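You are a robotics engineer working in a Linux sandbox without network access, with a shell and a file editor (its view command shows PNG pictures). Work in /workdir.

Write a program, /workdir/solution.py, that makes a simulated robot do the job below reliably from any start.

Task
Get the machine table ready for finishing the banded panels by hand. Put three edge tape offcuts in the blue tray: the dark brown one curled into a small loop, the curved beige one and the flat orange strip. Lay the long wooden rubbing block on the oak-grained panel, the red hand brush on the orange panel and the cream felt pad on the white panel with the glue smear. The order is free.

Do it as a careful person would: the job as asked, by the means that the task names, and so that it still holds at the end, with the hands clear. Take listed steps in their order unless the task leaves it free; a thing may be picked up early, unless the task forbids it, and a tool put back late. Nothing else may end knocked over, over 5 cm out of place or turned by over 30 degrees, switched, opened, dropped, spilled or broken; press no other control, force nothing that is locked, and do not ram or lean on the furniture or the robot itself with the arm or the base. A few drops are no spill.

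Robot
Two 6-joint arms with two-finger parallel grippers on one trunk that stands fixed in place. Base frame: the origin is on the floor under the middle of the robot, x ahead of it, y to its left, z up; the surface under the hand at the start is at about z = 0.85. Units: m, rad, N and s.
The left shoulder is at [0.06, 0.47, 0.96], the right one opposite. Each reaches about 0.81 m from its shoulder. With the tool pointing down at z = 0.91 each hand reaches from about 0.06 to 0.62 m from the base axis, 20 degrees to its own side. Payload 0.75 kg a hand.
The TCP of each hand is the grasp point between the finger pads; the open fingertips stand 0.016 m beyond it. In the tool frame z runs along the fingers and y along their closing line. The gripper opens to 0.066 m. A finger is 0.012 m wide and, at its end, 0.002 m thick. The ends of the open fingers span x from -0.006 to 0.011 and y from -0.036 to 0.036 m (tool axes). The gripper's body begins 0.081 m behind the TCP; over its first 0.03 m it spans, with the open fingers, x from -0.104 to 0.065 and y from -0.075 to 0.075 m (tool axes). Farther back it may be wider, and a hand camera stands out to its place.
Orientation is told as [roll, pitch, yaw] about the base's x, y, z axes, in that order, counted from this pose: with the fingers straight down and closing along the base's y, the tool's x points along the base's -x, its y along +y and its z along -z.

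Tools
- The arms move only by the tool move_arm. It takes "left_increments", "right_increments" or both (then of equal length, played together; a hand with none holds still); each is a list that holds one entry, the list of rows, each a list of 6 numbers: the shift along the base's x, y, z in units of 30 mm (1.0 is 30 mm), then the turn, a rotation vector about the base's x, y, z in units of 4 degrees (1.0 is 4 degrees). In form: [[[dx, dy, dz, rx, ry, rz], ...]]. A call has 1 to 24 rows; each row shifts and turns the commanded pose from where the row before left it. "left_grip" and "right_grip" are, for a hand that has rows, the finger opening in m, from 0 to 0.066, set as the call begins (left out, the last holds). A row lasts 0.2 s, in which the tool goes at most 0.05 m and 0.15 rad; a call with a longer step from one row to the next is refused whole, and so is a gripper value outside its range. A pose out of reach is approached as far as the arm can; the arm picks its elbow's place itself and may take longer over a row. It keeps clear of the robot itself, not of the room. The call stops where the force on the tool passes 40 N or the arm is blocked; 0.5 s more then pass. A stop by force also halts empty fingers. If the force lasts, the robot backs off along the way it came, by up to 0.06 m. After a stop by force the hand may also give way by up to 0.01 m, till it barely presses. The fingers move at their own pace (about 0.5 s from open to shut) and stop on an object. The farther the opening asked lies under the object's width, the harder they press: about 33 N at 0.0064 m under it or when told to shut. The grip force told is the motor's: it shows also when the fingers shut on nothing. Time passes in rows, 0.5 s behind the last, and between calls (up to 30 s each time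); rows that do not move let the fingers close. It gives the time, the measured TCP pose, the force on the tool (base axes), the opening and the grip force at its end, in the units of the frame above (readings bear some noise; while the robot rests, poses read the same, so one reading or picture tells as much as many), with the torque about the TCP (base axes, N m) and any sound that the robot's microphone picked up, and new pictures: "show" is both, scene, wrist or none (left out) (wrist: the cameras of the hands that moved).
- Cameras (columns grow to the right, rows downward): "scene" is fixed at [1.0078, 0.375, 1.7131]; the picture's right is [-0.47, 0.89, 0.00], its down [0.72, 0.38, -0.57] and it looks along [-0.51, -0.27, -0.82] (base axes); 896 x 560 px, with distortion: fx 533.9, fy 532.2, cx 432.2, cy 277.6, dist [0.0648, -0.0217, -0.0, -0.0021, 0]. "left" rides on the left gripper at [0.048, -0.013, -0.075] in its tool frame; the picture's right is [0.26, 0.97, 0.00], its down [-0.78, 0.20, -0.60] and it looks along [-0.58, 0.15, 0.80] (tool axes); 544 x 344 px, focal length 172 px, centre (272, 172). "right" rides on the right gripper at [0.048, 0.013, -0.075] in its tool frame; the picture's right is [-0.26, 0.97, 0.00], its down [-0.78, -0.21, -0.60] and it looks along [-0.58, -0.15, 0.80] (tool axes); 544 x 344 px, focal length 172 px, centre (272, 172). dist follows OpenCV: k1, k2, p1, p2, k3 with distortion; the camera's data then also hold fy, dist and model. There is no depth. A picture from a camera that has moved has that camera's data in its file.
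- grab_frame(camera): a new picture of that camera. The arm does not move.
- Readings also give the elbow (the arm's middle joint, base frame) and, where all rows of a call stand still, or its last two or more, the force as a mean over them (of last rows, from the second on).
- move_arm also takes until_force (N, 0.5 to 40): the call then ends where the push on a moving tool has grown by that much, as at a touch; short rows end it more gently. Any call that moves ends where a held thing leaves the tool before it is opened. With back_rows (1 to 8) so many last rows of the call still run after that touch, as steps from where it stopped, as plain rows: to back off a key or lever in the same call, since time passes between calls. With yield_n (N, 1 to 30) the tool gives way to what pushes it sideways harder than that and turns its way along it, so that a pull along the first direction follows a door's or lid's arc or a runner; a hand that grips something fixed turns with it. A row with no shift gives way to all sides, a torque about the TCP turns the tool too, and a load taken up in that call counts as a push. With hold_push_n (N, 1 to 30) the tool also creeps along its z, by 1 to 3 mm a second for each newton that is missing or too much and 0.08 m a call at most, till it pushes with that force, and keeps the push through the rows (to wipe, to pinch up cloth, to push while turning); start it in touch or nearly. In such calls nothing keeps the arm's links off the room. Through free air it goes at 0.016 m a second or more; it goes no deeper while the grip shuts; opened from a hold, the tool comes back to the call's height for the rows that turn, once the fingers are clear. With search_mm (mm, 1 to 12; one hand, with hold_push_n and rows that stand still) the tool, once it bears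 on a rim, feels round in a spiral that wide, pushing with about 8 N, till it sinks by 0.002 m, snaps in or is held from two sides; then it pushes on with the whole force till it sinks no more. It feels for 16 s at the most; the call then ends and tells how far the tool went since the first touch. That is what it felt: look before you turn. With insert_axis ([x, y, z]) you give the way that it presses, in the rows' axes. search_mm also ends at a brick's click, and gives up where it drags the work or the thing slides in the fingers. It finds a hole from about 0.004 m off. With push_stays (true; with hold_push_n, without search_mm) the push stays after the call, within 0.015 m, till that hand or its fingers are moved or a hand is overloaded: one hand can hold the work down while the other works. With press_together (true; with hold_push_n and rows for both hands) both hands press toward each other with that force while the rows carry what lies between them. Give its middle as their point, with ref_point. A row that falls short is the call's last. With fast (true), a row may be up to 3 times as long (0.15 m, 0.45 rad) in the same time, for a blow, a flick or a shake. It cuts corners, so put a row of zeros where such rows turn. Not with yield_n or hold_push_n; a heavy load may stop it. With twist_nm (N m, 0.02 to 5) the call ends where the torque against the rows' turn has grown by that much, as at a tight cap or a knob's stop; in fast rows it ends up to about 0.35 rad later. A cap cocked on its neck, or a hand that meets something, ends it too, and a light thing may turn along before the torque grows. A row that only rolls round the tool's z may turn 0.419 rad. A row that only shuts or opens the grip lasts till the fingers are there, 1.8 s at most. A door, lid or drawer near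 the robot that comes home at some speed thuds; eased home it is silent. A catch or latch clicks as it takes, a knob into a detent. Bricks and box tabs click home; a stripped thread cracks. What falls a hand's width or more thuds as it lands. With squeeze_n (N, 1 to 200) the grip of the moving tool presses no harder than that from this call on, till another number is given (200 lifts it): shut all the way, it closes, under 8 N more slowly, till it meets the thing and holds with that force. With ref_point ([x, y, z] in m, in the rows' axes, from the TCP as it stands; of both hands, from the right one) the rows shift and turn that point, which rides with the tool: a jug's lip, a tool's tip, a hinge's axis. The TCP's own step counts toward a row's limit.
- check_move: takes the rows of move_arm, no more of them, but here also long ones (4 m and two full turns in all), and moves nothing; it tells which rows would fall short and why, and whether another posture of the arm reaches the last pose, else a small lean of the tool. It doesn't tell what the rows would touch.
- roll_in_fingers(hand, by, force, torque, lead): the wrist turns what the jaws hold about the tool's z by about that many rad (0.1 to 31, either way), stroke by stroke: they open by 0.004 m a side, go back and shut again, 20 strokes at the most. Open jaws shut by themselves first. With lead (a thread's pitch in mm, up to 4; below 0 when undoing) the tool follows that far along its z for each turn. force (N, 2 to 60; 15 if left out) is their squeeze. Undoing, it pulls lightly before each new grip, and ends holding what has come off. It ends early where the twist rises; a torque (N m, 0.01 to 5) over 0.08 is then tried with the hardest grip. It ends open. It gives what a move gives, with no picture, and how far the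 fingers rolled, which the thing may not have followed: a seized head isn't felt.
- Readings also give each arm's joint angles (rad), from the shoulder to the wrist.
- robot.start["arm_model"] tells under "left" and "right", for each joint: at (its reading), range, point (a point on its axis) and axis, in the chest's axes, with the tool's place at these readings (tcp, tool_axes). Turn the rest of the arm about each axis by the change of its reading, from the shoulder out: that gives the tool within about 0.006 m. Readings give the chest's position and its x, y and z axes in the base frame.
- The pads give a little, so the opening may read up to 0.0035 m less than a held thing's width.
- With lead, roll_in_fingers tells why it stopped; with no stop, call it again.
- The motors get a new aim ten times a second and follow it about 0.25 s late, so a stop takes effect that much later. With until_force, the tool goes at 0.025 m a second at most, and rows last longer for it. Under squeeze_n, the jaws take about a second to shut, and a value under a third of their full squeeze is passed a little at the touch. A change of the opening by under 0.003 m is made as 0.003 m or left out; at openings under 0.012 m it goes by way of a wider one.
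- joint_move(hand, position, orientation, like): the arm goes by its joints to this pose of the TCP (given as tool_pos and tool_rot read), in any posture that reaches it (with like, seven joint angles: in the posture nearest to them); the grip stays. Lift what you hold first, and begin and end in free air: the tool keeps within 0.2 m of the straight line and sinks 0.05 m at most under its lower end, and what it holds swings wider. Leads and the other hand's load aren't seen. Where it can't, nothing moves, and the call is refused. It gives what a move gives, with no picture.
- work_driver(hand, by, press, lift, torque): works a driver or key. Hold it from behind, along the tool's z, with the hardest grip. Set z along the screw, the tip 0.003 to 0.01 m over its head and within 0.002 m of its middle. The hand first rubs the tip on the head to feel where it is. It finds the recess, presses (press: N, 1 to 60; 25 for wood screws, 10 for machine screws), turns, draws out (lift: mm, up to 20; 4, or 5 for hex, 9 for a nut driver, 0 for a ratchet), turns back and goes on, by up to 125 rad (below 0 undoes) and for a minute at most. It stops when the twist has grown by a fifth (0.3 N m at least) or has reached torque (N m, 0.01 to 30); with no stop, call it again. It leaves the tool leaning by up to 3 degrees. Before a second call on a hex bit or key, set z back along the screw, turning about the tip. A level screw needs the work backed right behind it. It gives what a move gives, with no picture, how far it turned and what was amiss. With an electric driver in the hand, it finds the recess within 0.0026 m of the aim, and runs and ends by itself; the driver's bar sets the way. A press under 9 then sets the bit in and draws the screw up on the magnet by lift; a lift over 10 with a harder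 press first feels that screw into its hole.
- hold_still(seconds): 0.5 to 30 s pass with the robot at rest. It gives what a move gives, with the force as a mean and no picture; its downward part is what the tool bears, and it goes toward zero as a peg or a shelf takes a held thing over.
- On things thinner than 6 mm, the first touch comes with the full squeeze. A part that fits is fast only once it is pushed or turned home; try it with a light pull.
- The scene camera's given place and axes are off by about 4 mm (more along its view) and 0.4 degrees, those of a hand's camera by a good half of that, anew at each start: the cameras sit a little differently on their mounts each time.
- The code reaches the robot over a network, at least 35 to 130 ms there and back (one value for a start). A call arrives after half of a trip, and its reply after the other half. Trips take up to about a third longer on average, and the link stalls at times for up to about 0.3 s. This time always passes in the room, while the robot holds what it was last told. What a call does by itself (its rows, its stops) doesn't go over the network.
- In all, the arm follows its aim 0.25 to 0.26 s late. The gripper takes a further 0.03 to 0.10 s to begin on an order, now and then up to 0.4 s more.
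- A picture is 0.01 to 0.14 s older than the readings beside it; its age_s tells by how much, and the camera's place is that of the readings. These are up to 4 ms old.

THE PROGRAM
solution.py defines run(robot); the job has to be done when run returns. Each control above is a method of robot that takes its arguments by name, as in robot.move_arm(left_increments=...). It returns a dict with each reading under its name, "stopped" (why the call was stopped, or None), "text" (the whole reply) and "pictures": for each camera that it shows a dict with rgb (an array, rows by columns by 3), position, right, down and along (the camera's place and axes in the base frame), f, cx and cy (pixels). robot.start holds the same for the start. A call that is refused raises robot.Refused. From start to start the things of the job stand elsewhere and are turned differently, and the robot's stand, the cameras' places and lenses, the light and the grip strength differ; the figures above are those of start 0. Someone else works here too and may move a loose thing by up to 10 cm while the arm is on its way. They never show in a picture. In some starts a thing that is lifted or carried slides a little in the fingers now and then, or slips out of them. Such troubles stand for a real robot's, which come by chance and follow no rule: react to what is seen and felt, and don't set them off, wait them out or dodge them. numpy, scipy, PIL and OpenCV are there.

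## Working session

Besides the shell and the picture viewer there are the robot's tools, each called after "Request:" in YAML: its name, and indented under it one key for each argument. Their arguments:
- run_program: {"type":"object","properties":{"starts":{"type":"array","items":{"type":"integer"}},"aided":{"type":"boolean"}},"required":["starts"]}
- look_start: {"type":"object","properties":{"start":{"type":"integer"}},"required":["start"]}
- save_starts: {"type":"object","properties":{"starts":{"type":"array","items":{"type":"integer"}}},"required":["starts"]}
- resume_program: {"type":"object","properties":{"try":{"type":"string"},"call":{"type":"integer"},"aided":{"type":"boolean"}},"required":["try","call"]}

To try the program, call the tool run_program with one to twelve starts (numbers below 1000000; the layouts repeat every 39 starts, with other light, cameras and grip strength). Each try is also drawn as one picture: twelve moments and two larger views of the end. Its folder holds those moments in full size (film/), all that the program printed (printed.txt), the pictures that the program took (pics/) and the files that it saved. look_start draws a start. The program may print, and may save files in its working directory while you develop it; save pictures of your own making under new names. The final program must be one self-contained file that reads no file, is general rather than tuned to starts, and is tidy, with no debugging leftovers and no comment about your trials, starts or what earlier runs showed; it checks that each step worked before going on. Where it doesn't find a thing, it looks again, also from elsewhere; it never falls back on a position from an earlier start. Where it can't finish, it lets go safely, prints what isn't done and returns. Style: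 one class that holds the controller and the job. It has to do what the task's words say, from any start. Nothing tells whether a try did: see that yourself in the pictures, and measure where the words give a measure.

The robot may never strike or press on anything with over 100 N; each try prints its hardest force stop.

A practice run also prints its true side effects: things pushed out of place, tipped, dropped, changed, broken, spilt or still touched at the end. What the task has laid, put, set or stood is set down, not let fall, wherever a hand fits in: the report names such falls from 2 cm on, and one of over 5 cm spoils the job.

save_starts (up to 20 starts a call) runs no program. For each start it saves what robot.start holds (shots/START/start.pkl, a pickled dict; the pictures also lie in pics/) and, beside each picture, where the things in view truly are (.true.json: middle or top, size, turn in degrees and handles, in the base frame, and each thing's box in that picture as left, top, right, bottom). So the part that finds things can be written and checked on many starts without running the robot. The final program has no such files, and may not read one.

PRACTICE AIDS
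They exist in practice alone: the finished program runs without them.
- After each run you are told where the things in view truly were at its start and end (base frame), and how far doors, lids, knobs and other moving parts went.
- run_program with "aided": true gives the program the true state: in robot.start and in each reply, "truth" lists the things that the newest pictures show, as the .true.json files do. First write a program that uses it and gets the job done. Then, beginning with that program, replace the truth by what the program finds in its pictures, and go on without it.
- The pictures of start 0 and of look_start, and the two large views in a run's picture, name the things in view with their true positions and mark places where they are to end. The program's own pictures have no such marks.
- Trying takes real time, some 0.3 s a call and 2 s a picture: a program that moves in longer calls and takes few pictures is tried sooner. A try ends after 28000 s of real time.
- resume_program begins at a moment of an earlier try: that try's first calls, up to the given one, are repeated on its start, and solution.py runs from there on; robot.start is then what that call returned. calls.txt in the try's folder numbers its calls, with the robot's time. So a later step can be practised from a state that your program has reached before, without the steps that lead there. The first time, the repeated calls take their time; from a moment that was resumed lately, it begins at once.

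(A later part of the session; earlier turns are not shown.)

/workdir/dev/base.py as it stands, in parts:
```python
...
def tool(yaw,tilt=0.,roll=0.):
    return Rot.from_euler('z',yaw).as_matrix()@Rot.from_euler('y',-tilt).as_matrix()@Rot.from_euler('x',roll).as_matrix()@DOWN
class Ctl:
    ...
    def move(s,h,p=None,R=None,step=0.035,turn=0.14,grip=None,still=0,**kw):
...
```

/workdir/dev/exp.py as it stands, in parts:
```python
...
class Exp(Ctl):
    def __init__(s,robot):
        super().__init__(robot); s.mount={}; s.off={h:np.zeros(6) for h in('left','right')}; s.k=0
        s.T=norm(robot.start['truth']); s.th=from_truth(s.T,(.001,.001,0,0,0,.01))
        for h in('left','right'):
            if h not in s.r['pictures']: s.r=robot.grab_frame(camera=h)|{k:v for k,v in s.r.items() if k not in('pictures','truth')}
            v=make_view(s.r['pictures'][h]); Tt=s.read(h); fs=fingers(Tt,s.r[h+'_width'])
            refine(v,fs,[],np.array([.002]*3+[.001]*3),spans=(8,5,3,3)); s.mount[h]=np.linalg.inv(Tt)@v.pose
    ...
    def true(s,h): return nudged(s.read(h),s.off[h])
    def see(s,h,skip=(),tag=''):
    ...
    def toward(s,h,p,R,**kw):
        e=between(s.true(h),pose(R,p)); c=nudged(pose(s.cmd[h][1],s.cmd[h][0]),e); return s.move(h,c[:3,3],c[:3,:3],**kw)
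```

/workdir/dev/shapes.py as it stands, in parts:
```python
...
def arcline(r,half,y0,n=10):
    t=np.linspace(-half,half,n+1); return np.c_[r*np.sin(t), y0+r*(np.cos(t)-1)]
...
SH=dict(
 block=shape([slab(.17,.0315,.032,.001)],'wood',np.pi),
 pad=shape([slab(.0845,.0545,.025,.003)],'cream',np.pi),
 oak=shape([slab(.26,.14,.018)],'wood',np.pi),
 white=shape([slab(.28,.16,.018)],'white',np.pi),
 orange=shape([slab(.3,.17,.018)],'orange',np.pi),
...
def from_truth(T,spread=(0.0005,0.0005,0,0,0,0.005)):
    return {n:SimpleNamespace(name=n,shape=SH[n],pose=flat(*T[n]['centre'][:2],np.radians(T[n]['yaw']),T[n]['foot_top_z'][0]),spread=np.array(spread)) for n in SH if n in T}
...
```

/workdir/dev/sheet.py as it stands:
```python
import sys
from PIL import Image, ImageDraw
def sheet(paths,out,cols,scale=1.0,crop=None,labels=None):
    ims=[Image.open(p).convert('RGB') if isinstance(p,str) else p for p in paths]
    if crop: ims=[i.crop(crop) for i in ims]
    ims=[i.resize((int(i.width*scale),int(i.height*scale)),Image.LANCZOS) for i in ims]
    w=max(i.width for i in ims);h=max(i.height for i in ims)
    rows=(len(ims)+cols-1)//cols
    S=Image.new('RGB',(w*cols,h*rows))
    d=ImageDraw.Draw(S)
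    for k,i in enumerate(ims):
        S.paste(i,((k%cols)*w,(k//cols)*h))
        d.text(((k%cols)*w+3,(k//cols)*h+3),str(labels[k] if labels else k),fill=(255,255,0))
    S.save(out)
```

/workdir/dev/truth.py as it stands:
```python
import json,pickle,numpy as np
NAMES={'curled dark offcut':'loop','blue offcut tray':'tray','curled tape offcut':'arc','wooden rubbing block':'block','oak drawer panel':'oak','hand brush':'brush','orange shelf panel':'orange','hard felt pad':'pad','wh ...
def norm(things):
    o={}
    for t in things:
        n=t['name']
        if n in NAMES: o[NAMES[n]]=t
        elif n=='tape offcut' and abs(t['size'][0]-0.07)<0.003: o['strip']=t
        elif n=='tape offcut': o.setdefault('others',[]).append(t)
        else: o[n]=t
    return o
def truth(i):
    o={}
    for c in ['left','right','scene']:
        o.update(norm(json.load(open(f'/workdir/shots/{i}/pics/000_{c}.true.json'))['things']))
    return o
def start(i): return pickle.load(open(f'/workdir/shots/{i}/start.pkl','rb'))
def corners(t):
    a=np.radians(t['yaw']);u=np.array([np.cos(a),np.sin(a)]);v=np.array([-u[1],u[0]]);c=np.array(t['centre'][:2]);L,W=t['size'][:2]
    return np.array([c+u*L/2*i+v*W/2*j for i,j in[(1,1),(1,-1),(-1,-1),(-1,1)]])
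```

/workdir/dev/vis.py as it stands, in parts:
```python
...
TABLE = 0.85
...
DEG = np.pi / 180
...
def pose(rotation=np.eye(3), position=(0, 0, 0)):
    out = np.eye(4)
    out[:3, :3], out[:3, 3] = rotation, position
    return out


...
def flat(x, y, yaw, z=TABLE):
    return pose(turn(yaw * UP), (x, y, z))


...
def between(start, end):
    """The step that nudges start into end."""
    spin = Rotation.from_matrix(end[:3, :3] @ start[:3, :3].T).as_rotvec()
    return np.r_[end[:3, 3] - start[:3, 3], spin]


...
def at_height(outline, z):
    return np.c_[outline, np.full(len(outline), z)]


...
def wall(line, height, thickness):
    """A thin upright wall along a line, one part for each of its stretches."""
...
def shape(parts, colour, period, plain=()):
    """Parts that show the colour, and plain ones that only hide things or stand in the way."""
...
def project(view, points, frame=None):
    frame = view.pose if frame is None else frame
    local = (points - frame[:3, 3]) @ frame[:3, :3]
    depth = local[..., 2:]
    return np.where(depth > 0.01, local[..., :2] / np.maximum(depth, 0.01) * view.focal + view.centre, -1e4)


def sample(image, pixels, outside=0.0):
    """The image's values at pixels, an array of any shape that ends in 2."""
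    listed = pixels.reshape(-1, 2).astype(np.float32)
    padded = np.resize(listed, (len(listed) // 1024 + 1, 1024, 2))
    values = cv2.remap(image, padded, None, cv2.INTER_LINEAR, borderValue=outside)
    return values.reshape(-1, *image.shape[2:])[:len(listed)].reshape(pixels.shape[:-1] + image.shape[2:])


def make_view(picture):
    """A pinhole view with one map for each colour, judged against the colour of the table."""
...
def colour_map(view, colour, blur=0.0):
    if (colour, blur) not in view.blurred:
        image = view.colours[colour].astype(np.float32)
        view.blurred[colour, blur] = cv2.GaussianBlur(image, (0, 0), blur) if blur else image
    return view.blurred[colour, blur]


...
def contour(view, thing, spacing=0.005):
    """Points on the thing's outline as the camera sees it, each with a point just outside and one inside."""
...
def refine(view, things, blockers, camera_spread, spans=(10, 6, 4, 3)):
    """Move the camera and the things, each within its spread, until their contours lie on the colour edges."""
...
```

View /workdir/view/s0.png

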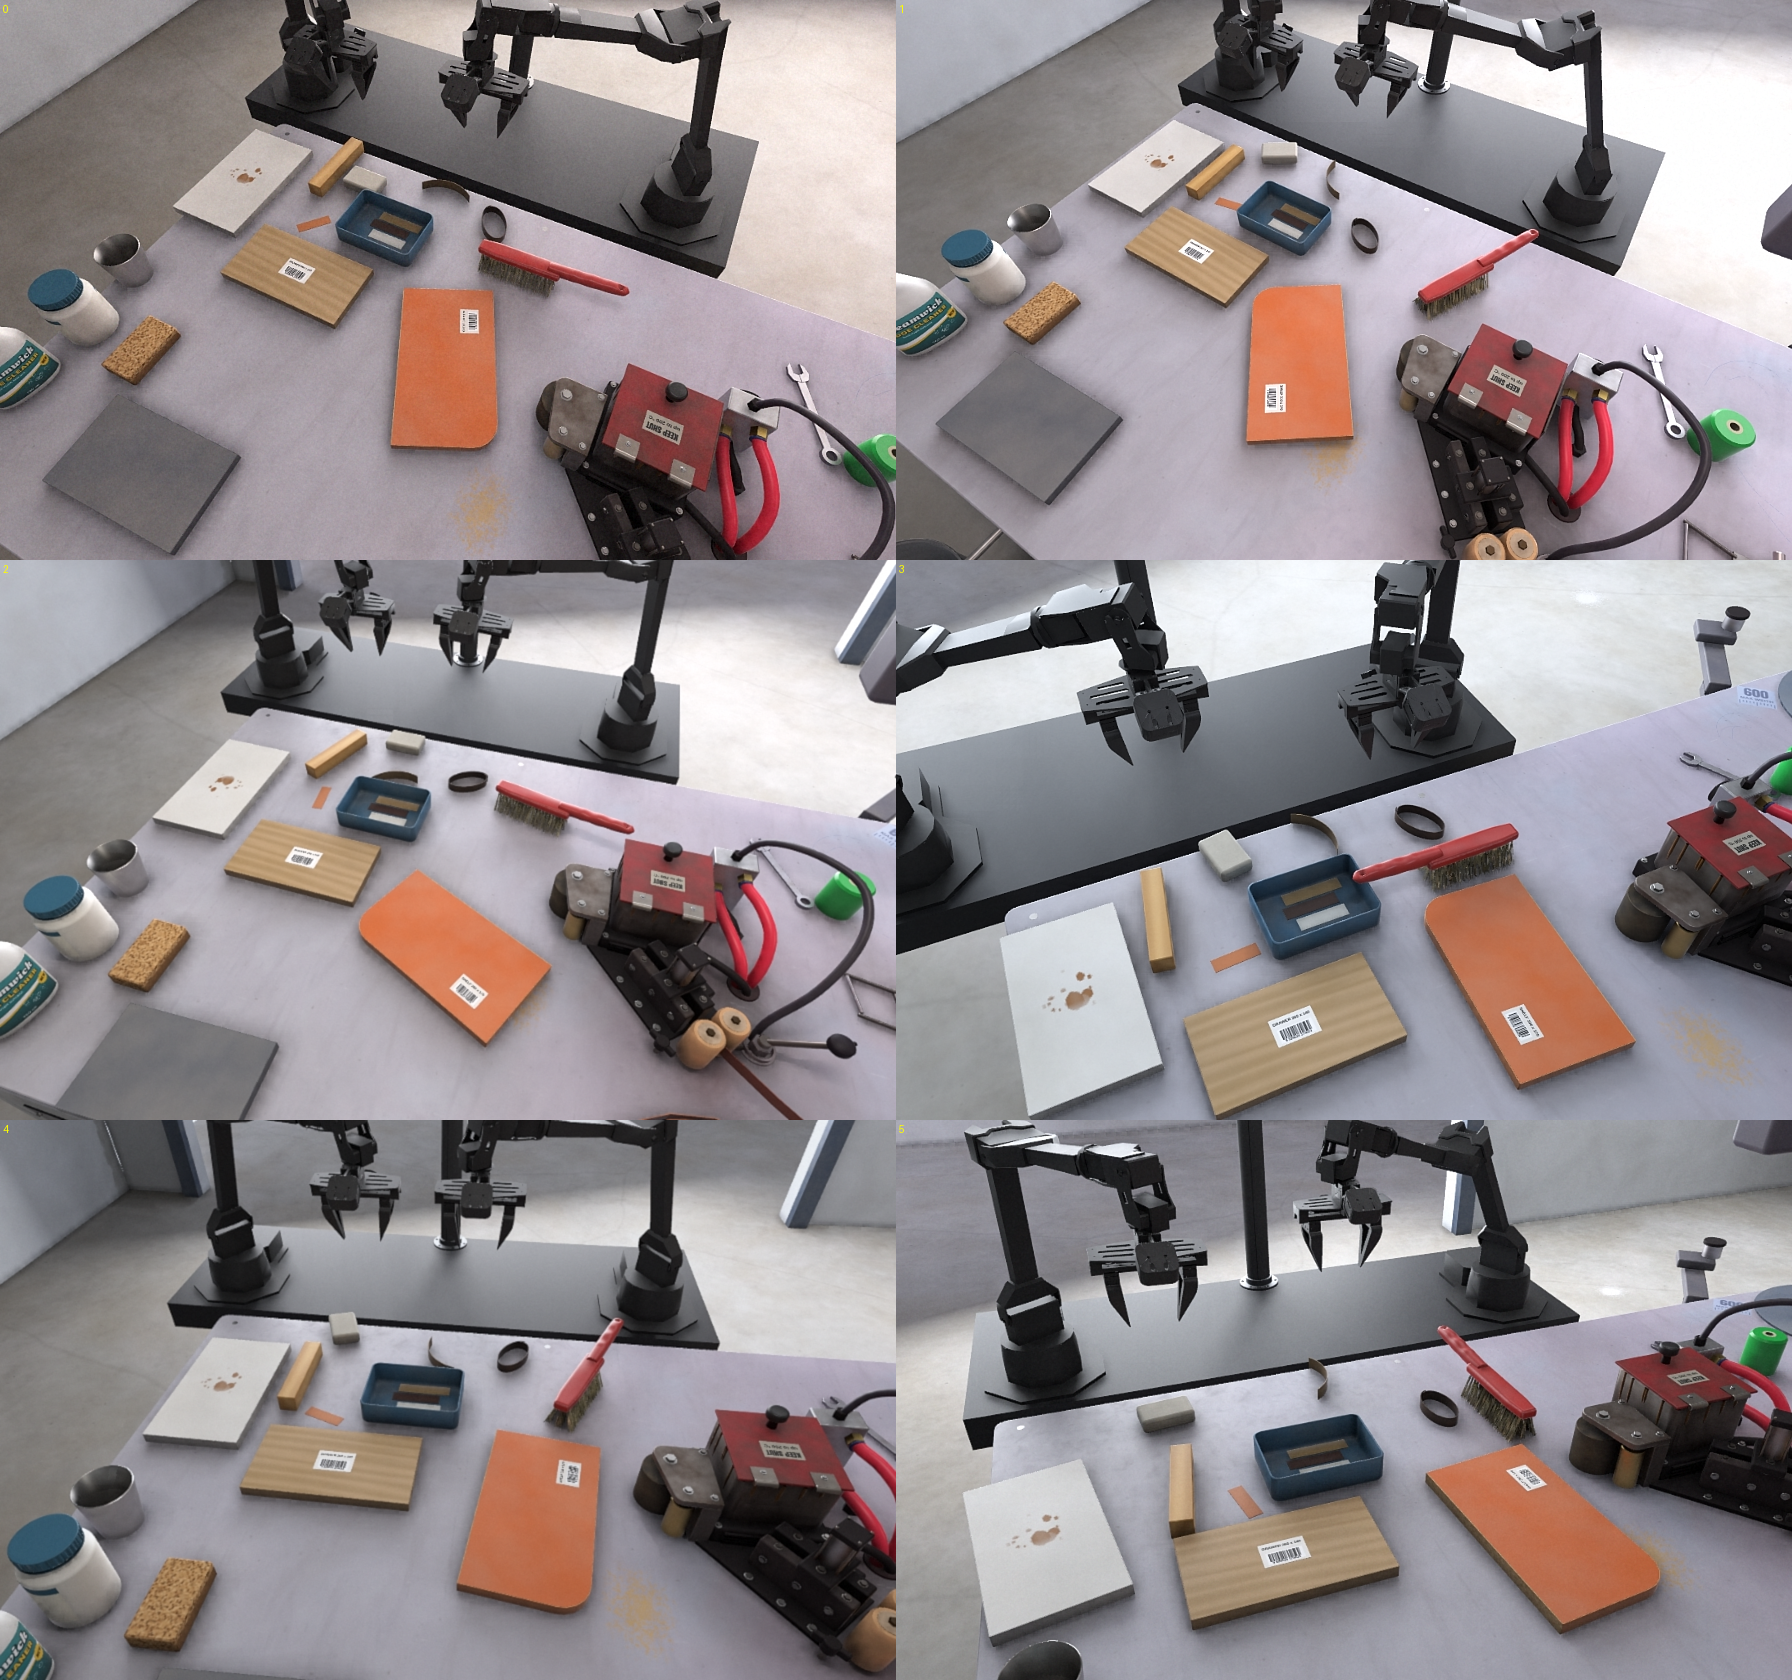

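```bash
cd /workdir/dev; cat > find.py <<'E'
from shapes import *
arcl=arcline(.075,.833,.0122)
SH['arc']=shape(wall(arcl,.022,.001),'beige',2*np.pi)
for s in SH.values(): s.size=np.ptp(s.points,axis=0)
def truth_things(T,spread=(0.0005,0.0005,0,0,0,0.005)):
    th=from_truth(T,spread)
    if 'arc' in th: th['arc'].pose=th['arc'].pose@flat(-.0047,.017,.215,0)@flat(0,-.0122,0,0)
    return th

def candidates(view, form, base, blockers, count=4):
    """Poses on the plane at height base where the form's outline fits the colour edges best."""
    like = colour_map(view, form.colour, 0.8) * view.clear
    grid = np.mgrid[0.16:1.0:0.005, -0.7:0.75:0.005].transpose(1, 2, 0)
    middle = np.vstack(form.parts)[:, 2].mean()
    seen = sample(like, project(view, np.dstack([grid, np.full(grid.shape[:2], base + middle)])))
    step = np.clip(form.size[1] / 8, 0.004, 0.012)
    reach = max(0.04, 0.3 * form.size[0])
    area = cv2.GaussianBlur(seen, (0, 0), reach / 0.01) 
    area *= 2 * np.pi * (reach / 2) ** 2 / (form.size[0] * (form.size[1] if len(form.parts) < 3 else form.size[2]))
    shifts = np.mgrid[-reach:reach:step, -reach:reach:step].reshape(2, -1).T
    shifts = at_height(shifts[np.hypot(*shifts.T) < reach], 0)
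    yaws = np.linspace(0, form.period, int(form.period * form.size[0] / 3.5 / step), endpoint=False)
    found = []
    for _ in range(14):
        k = np.unravel_index(area.argmax(), area.shape)
        if area[k] < 0.06:
            break
        area[np.linalg.norm(grid - grid[k], axis=2) < 1.2 * reach] = 0
        best = []
        for yaw in yaws:
            rim = contour(view, SimpleNamespace(shape=form, pose=flat(*grid[k], yaw, base)), form.size[0] / 16)
            if len(rim.points) < 4: continue
            inside, outside = (sample(like, project(view, points + shifts[:, None])) for points in
                               (rim.points - np.minimum(step, rim.depth)[:, None] * rim.outward, rim.points + step * rim.outward))
            score = (inside * (1.15 - outside)).mean(axis=1)
            best.append((score.max(), flat(*(grid[k] + shifts[score.argmax(), :2]), yaw, base)))
        found.extend(sorted(best, key=lambda b: -b[0])[:2])
    return sorted(found, key=lambda b: -b[0])[:count]

def search(view,name,things):
    form=SH[name]; out=[]
    for sc,p in candidates(view,form,TABLE,things):
        t=SimpleNamespace(name=name,shape=form,pose=p,spread=np.array([.02,.02,0,0,0,.3]))
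        refine(view,[t],things,np.zeros(6),spans=(6,4,3,3)); t.coarse=sc; out.append(t)
    return sorted(out,key=lambda t:-t.match*(.5+.5*t.share))
E
cat > t9.py <<'E'
from find import *
from truth import *
import time,sys
for i in map(int,sys.argv[1:]) if len(sys.argv)>1 else range(39):
    s=start(i); T=truth_things(truth(i)); v=make_view(s['pictures']['scene']); got=[]; o=f'{i:2d}'; t0=time.time()
    for n in('tray','orange','oak','white','brush','block','pad','strip','loop','arc'):
        c=search(v,n,got)
        if not c: o+=f' {n}:NONE'; continue
        def err(t):
            if n not in T: return 999,0
            e=between(T[n].pose,t.pose); return np.hypot(*e[:2])*1000,abs((e[5]+SH[n].period/2)%SH[n].period-SH[n].period/2)/DEG
        e=err(c[0]); ok=lambda e:e[0]<22 and e[1]<12
        wrong=[t.match for t in c if not ok(err(t))]
        o+=f' {n[:3]}:{c[0].match:.2f}'+(f'/{max(wrong):.2f}' if wrong and max(wrong)>.45 else '')+('' if ok(e) else f'!!({e[0]:.0f},{e[1]:.0f})')+(f's{c[0].share:.1f}' if c[0].share<.75 else '')
        if c[0].match>.5: got.append(c[0])
    print(o.replace('0.','.'),f'{time.time()-t0:.1f}s')
E
python t9.py
```

```text
 0 tra:.98 ora:.93 oak:.97 whi:.57/.57!!(1162,89) bru:.99 blo:.89 pad:.29!!(464,1) str:.50/.50!!(284,65) loo:.51/.51!!(529,38) arc:.52/.52!!(286,85)s.7 8.7s
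 1 tra:1.00 ora:.95 oak:.99 whi:.57/.57!!(1174,90) bru:.98 blo:1.00/.62 pad:.35!!(502,56) str:.50/.50!!(341,66) loo:.43!!(544,6) arc:.64/.64!!(267,45)s.6 9.3s
 2 tra:1.00 ora:.93 oak:1.00 whi:.43 bru:1.00 blo:1.00 pad:.51/.51!!(752,61) str:.50/.50!!(309,32) loo:.50/.50!!(598,64) arc:.60/.60!!(176,36)s.6 9.6s
 3 tra:.83/.46 ora:.91 oak:1.00 whi:.51 bru:.94 blo:.97/.64 pad:.33!!(629,79) str:.50/.50!!(396,84) loo:.46/.46!!(385,26) arc:.45/.45!!(489,101) 7.7s
 4 tra:.90 ora:.92 oak:.99 whi:.51 bru:.95/.64 blo:1.00 pad:.29!!(457,21) str:.50/.50!!(314,77) loo:.53/.53!!(580,61) arc:.57/.57!!(246,135) 8.2s
 5 tra:.98/.45 ora:.54 oak:.96 whi:.54/.54!!(22,1) bru:.99/.75 blo:.91/.68 pad:.38!!(924,7) str:.53/.53!!(291,7) loo:.58/.58!!(249,2) arc:.51/.51!!(447,144) 9.0s
 6 tra:.87 ora:.75 oak:.99 whi:.67 bru:1.00 blo:1.00 pad:.49/.49!!(357,3) str:.50/.50!!(311,21) loo:.95 arc:.54/.54!!(518,132) 8.7s
 7 tra:.94 ora:.89 oak:.99 whi:.73 bru:1.00 blo:1.00/.50 pad:.92 str:.50/.50!!(406,90) loo:.58/.58!!(508,26) arc:.49/.49!!(487,116) 8.0s
 8 tra:1.00 ora:.64 oak:.99 whi:.85 bru:.99 blo:1.00 pad:.86/.50 str:.50/.50!!(315,9) loo:.47/.47!!(457,84) arc:.50/.50!!(840,68) 9.1s
 9 tra:.83 ora:.92 oak:.99 whi:.53 bru:.88 blo:1.00/.64 pad:.24!!(313,24) str:.50/.50!!(615,25) loo:.52/.52!!(353,39) arc:.55/.55!!(318,151)s.7 9.4s
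10 tra:.82 ora:.91 oak:.83 whi:.53/.55 bru:.87 blo:1.00/.48 pad:.17!!(418,71) str:.50/.50!!(532,77) loo:.46/.48!!(401,39) arc:.54/.58!!(466,149) 7.4s
11 tra:1.00/.46 ora:.89 oak:1.00 whi:.45 bru:.98 blo:.96 pad:.18!!(516,33) str:.50/.50!!(565,41) loo:.78 arc:.57/.57!!(262,9)s.6 8.6s
12 tra:.94 ora:.92 oak:.98 whi:.53 bru:.99 blo:1.00 pad:.95/.52 str:.50/.50!!(476,29) loo:.75 arc:.48/.50!!(205,37) 8.7s
13 tra:.79 ora:.88 oak:.89 whi:.77/.62 bru:1.00 blo:1.00 pad:.92/.71 str:.47/.47!!(603,25) loo:.53/.53!!(567,63) arc:.57/.58!!(194,25) 5.9s
14 tra:.99 ora:.94 oak:.99 whi:.57 bru:1.00 blo:1.00/.59 pad:.47/.47!!(400,69) str:.42!!(371,26) loo:.91/.64 arc:.50/.50!!(510,64) 6.1s
15 tra:1.00 ora:.69 oak:.99 whi:.60/.60!!(41,0) bru:.98 blo:.95 pad:.14!!(945,67) str:.50/.50!!(500,19) loo:.66 arc:.87/.87!!(282,164)s.6 10.1s
16 tra:.75 ora:.62 oak:.87 whi:.72/.72!!(24,0) bru:.93 blo:.99 pad:.45/.45!!(624,13) str:1.00/1.00!!(254,0)s.5 loo:1.00 arc:.45/.45!!(609,75) 8.7s
17 tra:1.00 ora:.61 oak:1.00 whi:1.00 bru:.99 blo:1.00 pad:.91/.50 str:.50/.50!!(503,48) loo:.63/.63!!(656,76) arc:.51/.51!!(801,170) 10.3s
18 tra:.86 ora:.97 oak:.85 whi:.73s.7 bru:.92 blo:.99 pad:.95/.46 str:.37!!(481,14) loo:.55/.55!!(621,68) arc:.56/.56!!(840,164) 10.1s
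19 tra:.88 ora:.91 oak:1.00 whi:.48/.48!!(23,5) bru:.92 blo:.99 pad:.30!!(603,27) str:.50/.50!!(317,86) loo:.95 arc:.53/.53!!(248,116) 12.2s
20 tra:.86 ora:.90 oak:.99 whi:.45 bru:.75/.75!!(37,1) blo:1.00 pad:.38!!(305,74) str:.47/.47!!(580,78) loo:.94 arc:.62/.62!!(240,92)s.6 12.2s
21 tra:1.00 ora:.94 oak:1.00 whi:.59 bru:1.00 blo:1.00 pad:.30!!(423,0) str:.50/.50!!(539,81) loo:.45/.45!!(558,33) arc:.58/.58!!(193,91)s.7 12.4s
22 tra:.76 ora:.62 oak:.98 whi:.68 bru:1.00/.73 blo:1.00 pad:.45/.45!!(182,89) str:.50/.50!!(557,82) loo:.49/.49!!(356,48) arc:.52/.52!!(546,111) 11.2s
23 tra:.90/.48 ora:.92 oak:.99 whi:.55 bru:.93 blo:1.00/.62 pad:.50/.50!!(585,63) str:.50/.50!!(515,3) loo:.97 arc:.55/.55!!(445,170) 10.7s
24 tra:.82 ora:.47 oak:.99 whi:.52 bru:.95 blo:1.00/.48 pad:.92/.73 str:.50/.50!!(561,59) loo:.62/.62!!(408,15) arc:.51/.51!!(570,161) 10.8s
25 tra:.92 ora:.93 oak:1.00 whi:.49/.49!!(26,1) bru:.79/.79!!(42,0) blo:.93 pad:.38!!(556,32) str:.50/.50!!(600,3) loo:.53/.53!!(448,59) arc:.47/.48!!(318,10) 11.5s
26 tra:.81 ora:.88 oak:.95 whi:.49 bru:.96 blo:.99 pad:.49/.49!!(792,23) str:.50/.50!!(425,81) loo:.86 arc:.69/.69!!(285,106)s.6 11.6s
27 tra:.86/.46 ora:.86 oak:.99 whi:.49 bru:.95 blo:1.00 pad:.36!!(622,86) str:.44!!(943,46) loo:.49/.49!!(504,32) arc:.43!!(816,79) 11.9s
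28 tra:.99 ora:.90 oak:1.00 whi:.49/.47 bru:.99 blo:.99 pad:.29!!(439,86) str:.50/.50!!(590,27) loo:.56/.56!!(566,10) arc:.42!!(355,150) 10.9s
29 tra:.98 ora:.95 oak:1.00 whi:.84 bru:.97 blo:1.00 pad:.20!!(384,63) str:.47/.47!!(549,33) loo:.43!!(441,66) arc:.41!!(738,65) 8.6s
30 tra:.97/.45 ora:.59 oak:1.00 whi:.52/.46 bru:.96/.73 blo:.99 pad:.94 str:.47/.47!!(613,22) loo:.49/.49!!(430,40) arc:.44!!(539,168) 10.7s
31 tra:.97/.48 ora:.93 oak:1.00 whi:.50 bru:.99 blo:1.00/.63 pad:.36!!(481,78) str:.50/.50!!(294,54) loo:.48/.48!!(467,89) arc:.46/.46!!(281,157) 10.3s
32 tra:.94 ora:.84 oak:.98 whi:.52 bru:.94 blo:.96 pad:.98/.46 str:.50/.50!!(372,28) loo:.90 arc:.42!!(717,76) 11.3s
33 tra:.98 ora:.94 oak:.97 whi:.45 bru:.97 blo:1.00 pad:.17!!(542,86) str:.50/.50!!(548,7) loo:.55/.55!!(504,88) arc:.52/.52!!(457,48) 10.1s
34 tra:.82 ora:.83 oak:.99 whi:.51 bru:.99 blo:1.00 pad:.00!!(714,61)s.7 str:.50/.50!!(443,11) loo:.52/.52!!(582,55) arc:.55/.55!!(276,107)s.7 9.7s
35 tra:.82 ora:.93 oak:.82 whi:.79 bru:1.00/.71 blo:.98/.47 pad:.92 str:.50/.50!!(566,20) loo:.48/.48!!(423,87) arc:.59/.59!!(563,158) 10.0s
36 tra:.87/.87!!(24,1) ora:.92 oak:.94/.94!!(25,0) whi:.48 bru:.91/.91!!(27,1) blo:1.00/1.00!!(31,0) pad:.21!!(578,80) str:.53/.53!!(616,53) loo:.59/.59!!(428,79) arc:.45/.45!!(438,18) 7.6s
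37 tra:.85 ora:.88 oak:1.00 whi:.66/.66!!(30,1) bru:.98 blo:.97 pad:.47/.47!!(226,12) str:.50/.50!!(514,54) loo:.97 arc:.48/.54!!(748,165) 8.2s
38 tra:.92 ora:.92 oak:.86 whi:.79 bru:1.00 blo:.99 pad:.30!!(763,41) str:.50/.50!!(533,74) loo:.64/.64!!(608,33) arc:.51/.51!!(787,92) 10.6s
```

```bash
cd /workdir/dev; cat > t10.py <<'E'
from find import *
from truth import *
from sheet import sheet
from PIL import Image
import sys
ims=[]
for i in map(int,sys.argv[1:]):
    s=start(i); v=make_view(s['pictures']['scene']); c=v.colours
    ims+=[Image.fromarray(np.clip(v.rgb,0,255).astype(np.uint8)),Image.fromarray((np.dstack([c['white'],c['cream'],c['blue']])*255).astype(np.uint8)),Image.fromarray((np.dstack([c['orange'],c['beige'],c['brown']])*255).astype(np.uint8))]
sheet(ims,'../view/a.png',3,0.72)
E
python t10.py 0 9 15 36
```

```text
(no output)
```

View /workdir/view/a.png

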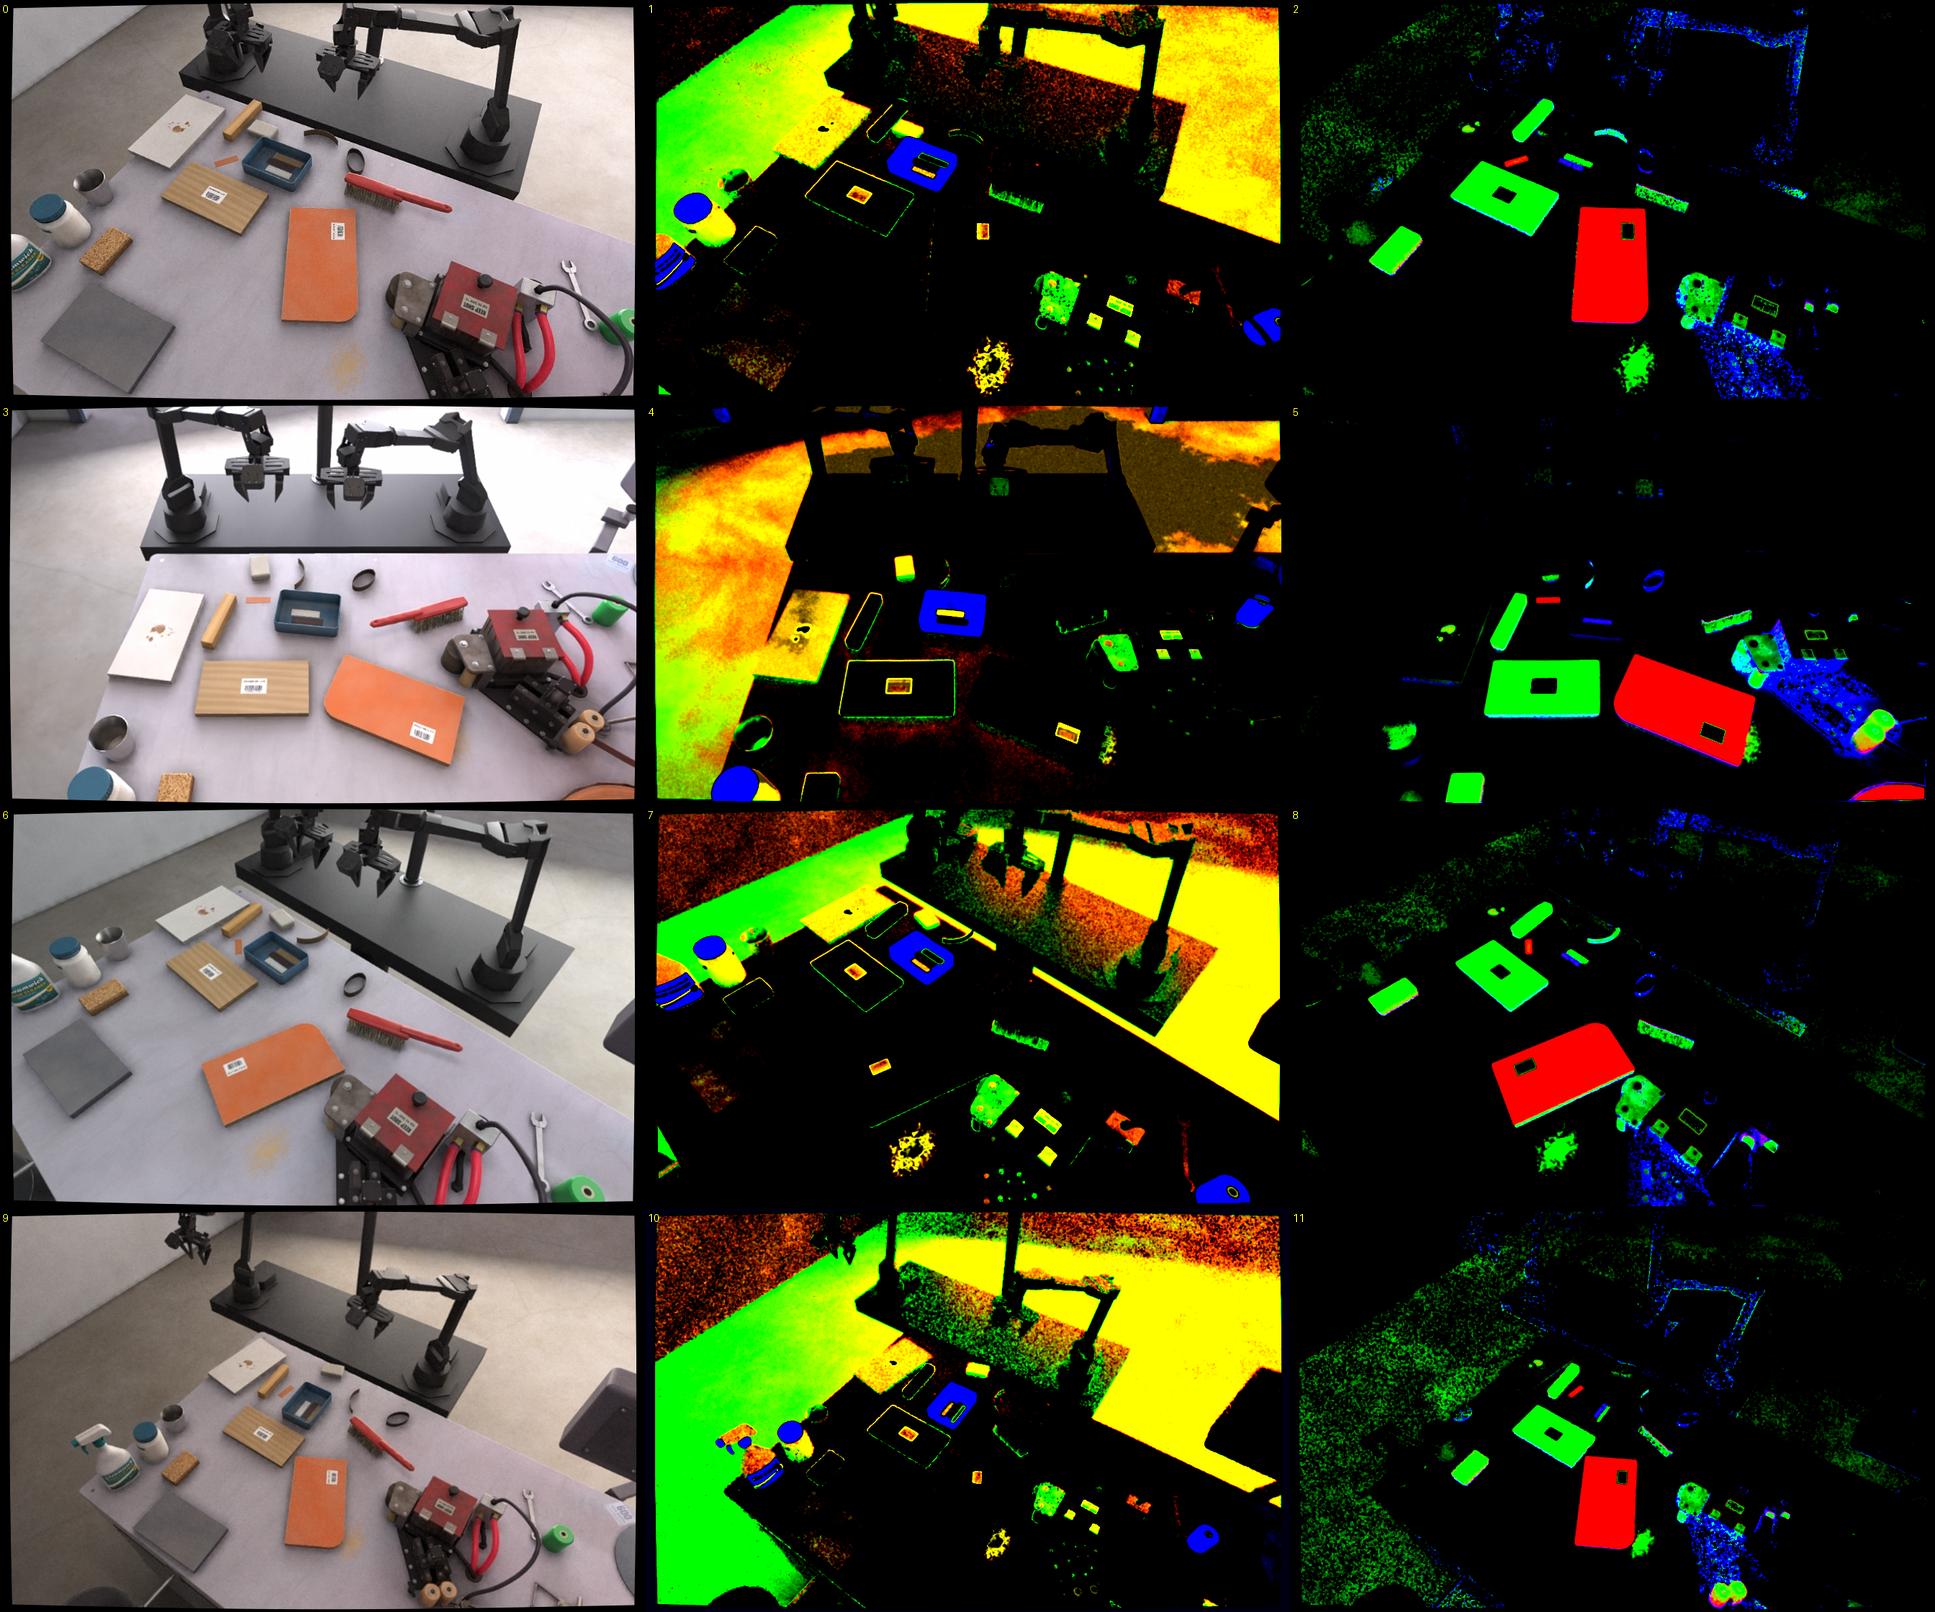

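```bash
cd /workdir; cat > solution.py <<'E'
import sys; sys.path.insert(0,'/workdir/dev')
from exp import *
def run(robot):
    c=Exp(robot); h='right'
    def goto(p,R,n=3,**kw):
        for k in range(n):
            c.toward(h,p,R,**kw)
            if np.linalg.norm(c.true(h)[:3,3]-p)<.0015: break
    def st(tag): t=c.T['strip']; print('   ',tag,t['centre'],t['yaw'],t['tilt'],t['foot_top_z'],'w',c.r[h+'_width'],c.r[h+'_finger_force'])
    for tilt,push,sq,shut in ((0,0.003,200,0.019),(0,0.003,12,0.017),(25,0.003,200,0.019),(0,0.002,200,0.0205),(25,0.003,200,0.017)):
        print('=====',tilt,push,sq,shut)
        t=c.T['strip']; p=np.array(t['centre']); yaw=(t['yaw']*DEG-.3+np.pi/2)%np.pi-np.pi/2+.3; R=tool(yaw,tilt*DEG)
        tip=np.array([.0033 if tilt==0 else .0082,0,.016])
        P=lambda z: np.array([p[0],p[1],TABLE+z])-R@tip
        goto(P(.08),R,1,grip=.036,show='wrist'); c.see(h,tag='high')
        goto(P(.012),R); c.move(h,show='wrist'); c.see(h,tag='low')
        c.toward(h,P(-push),R,step=.004,show='wrist'); c.see(h,tag='down')
        c.move(h,grip=shut,squeeze_n=sq,still=6,show='wrist'); c.see(h,skip=['strip'],tag='shut'); st('shut')
        c.move(h,c.cmd[h][0]+[0,0,.04],step=.005); c.move(h,c.cmd[h][0]+[0,0,.06],step=.015,show='wrist'); c.see(h,skip=['strip'],tag='lift'); st('lift')
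        c.move(h,c.cmd[h][0]+[0,.1,0],step=.02); c.move(h,c.cmd[h][0]+[0,-.1,0],step=.02,show='wrist'); c.see(h,skip=['strip'],tag='back'); st('back')
        goto(P(.003),R,step=.01); c.move(h,grip=.036,still=2); c.move(h,c.cmd[h][0]+[0,0,.07],show='wrist'); c.see(h,tag='after'); st('after')
E
```

```text
(no output)
```

Request:
run_program:
  starts: [19]
  aided: true

```text
start 19: the program ran to its end; ended at 113 s after 78 calls; force stops 0; side effects: none; picture: runs/006_start19/film.png
truly, at the start (base frame, m): curled dark offcut middle [0.291, 0.166, 0.859], turned 95.0 degrees; blue offcut tray middle [0.385, 0.01, 0.872], turned 90.0 degrees; curled tape offcut middle [0.259, 0.038, 0.861], turned -112.0 degrees; wooden rubbing block middle [0.339, -0.228, 0.866], turned 177.0 degrees; oak drawer panel middle [0.555, -0.09, 0.859], turned 90.0 degrees; hand brush middle [0.359, 0.364, 0.889], turned -119.0 degrees; orange shelf panel middle [0.634, 0.256, 0.859], turned -152.0 degrees; hard felt pad middle [0.261, -0.137, 0.862], turned 26.0 degrees; white door panel middle [0.41, -0.368, 0.859], turned 3.0 degrees; tape offcut middle [0.428, -0.155, 0.85], turned -147.0 degrees; tape offcut middle [0.346, 0.023, 0.854], turned 90.0 degrees; tape offcut middle [0.371, 0.011, 0.854], turned 90.0 degrees; tape offcut middle [0.398, 0.019, 0.854], turned 90.0 degrees; part label middle [0.555, -0.09, 0.868], turned 90.0 degrees; shelf label middle [0.545, 0.253, 0.868], turned -152.0 degrees; tool drawer middle [0.362, -0.197, 0.677], slid to 0.0 (shut 0.0, open 0.34)
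truly, at the end (base frame, m): curled dark offcut middle [0.291, 0.166, 0.859], turned 95.0 degrees; blue offcut tray middle [0.385, 0.01, 0.872], turned 90.0 degrees; curled tape offcut middle [0.259, 0.038, 0.861], turned -112.0 degrees; wooden rubbing block middle [0.339, -0.228, 0.866], turned 177.0 degrees; oak drawer panel middle [0.555, -0.09, 0.859], turned 90.0 degrees; hand brush middle [0.359, 0.364, 0.889], turned -119.0 degrees; orange shelf panel middle [0.634, 0.256, 0.859], turned -152.0 degrees; hard felt pad middle [0.261, -0.137, 0.862], turned 26.0 degrees; white door panel middle [0.41, -0.368, 0.859], turned 3.0 degrees; tape offcut middle [0.412, -0.158, 0.85], turned -149.0 degrees; part label middle [0.555, -0.09, 0.868], turned 90.0 degrees; tape offcut middle [0.371, 0.011, 0.854], turned 90.0 degrees; tape offcut middle [0.398, 0.019, 0.854], turned 90.0 degrees; tape offcut middle [0.346, 0.023, 0.854], turned 90.0 degrees; steel measuring cup middle [0.695, -0.37, 0.89], turned 0.0 degrees; shelf label middle [0.545, 0.253, 0.868], turned -152.0 degrees
truly, parts that move: tool drawer slides from 0 (shut) to 340 (open) mm: 0 at the start, 0 to 0 on the way, 0 at the end; spares drawer slides from 0 (shut) to 340 (open) mm: 0 at the start, 0 to 0 on the way, 0 at the end
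ipz [-0.3 -0.4] tips in strip [ -1.4  17.5  -1.4 -18.1] F [4.4, 3.9, 9.7] cmd-read [-1.5 -2.4 -7.4] w 0.0356 0.1
shut off [-1.   1.7 -0.3] [ 1.  -0.3  3.1] tipz [-0.8 -1.1] tips in strip [-1.7 12.4 -1.8 -9.6] F [7.1, 6.9, 10.5] cmd-read [-2.9 -2.1 -7.4] w 0.022 3.8
    shut [0.419, -0.152, 0.851] -149.0 0 [0.85, 0.851] w 0.022 3.8
STOP stopped in row 7 (right hand): the held thing left the tool; the commanded pose is now the measured one
lift off [-0.8  1.  -0.6] [1.8 0.1 3. ] tipz [49.1 48.8] tips in strip [ 2.2 12.1  2.  -8.6] F [-2.2, -2.4, -8.6] cmd-read [ 0.7  0.2 15.2] w 0.0207 0.1
    lift [0.415, -0.156, 0.85] -149.0 0 [0.85, 0.851] w 0.0207 0.1
back off [-0.4  1.6 -0.7] [2.  0.1 3.1] tipz [54.3 54.1] tips in strip [ -2.1   7.7  -2.2 -13. ] F [17.4, 17.0, 0.6] cmd-read [-0.2 -5.   9.8] w 0.0207 0.0
    back [0.415, -0.156, 0.85] -149.0 0 [0.85, 0.851] w 0.0207 0.0
after off [-0.9  1.5 -0.4] [1.8 0.1 3.1] tipz [54.4 54. ] tips in strip [ -2.9  14.9  -2.9 -20.7] F [-2.3, -2.4, -7.3] cmd-read [ 1.   0.7 15.2] w 0.0356 0.1
    after [0.415, -0.156, 0.85] -149.0 0 [0.85, 0.851] w 0.0356 0.1
===== 25 0.003 200 0.017
high off [-0.8  0.2  1. ] [ 0.4 -0.8  3.1] tipz [91.5 91.4] tips in strip [ -9.   17.1  -8.9 -18.5] F [11.7, 12.3, 0.8] cmd-read [-2.2 -2.6  7.3] w 0.0356 0.2
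low off [-0.4  0.9  1. ] [ 0.  -1.   2.8] tipz [13.2 12.9] tips in strip [ -6.   15.7  -6.2 -19.9] F [-7.5, -6.0, 0.9] cmd-read [ 1.2 -0.  -4. ] w 0.0356 0.0
down off [-0.5  0.9  1.3] [-0.  -1.2  2.7] tipz [4.  4.1] tips in strip [ -8.9  15.6  -8.8 -20. ] F [2.6, 3.2, 6.2] cmd-read [-1.2 -3.5 -8.6] w 0.0356 0.0
shut off [0.7 0.  0.7] [-0.2 -0.9  2.2] tipz [2.8 2.8] tips in strip [-8.3  8.1 -8.5 -8.4] F [2.3, 2.5, 6.6] cmd-read [-0.9 -3.1 -8. ] w 0.0165 0.0
    shut [0.415, -0.156, 0.85] -149.0 0 [0.85, 0.851] w 0.0165 0.0
lift off [-0.8 -1.1  0.5] [ 1.  -0.9  3.7] tipz [80.7 80.8] tips in strip [-8.5  7.8 -8.2 -8.7] F [-1.8, -0.6, -10.1] cmd-read [ 1.4 -0.5 13.8] w 0.0165 0.1
    lift [0.411, -0.16, 0.85] -149.0 0 [0.85, 0.851] w 0.0165 0.1
back off [-1.2 -1.3  0.8] [ 1.1 -1.   3.6] tipz [87.7 87.8] tips in strip [-13.    5.7 -12.7 -10.8] F [11.5, 12.6, 1.4] cmd-read [-1.6 -4.7  7.1] w 0.0165 0.0
    back [0.411, -0.16, 0.85] -149.0 0 [0.85, 0.851] w 0.0165 0.0
after off [-1.1  0.5  0.8] [ 0.4 -0.7  3.1] tipz [55.6 54.7] tips in strip [ -6.1  15.6  -6.5 -19.9] F [-0.5, -2.4, -9.3] cmd-read [ 1.2  2.7 13.7] w 0.0356 0.1
    after [0.412, -0.158, 0.85] -149.0 0 [0.85, 0.851] w 0.0356 0.1
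```

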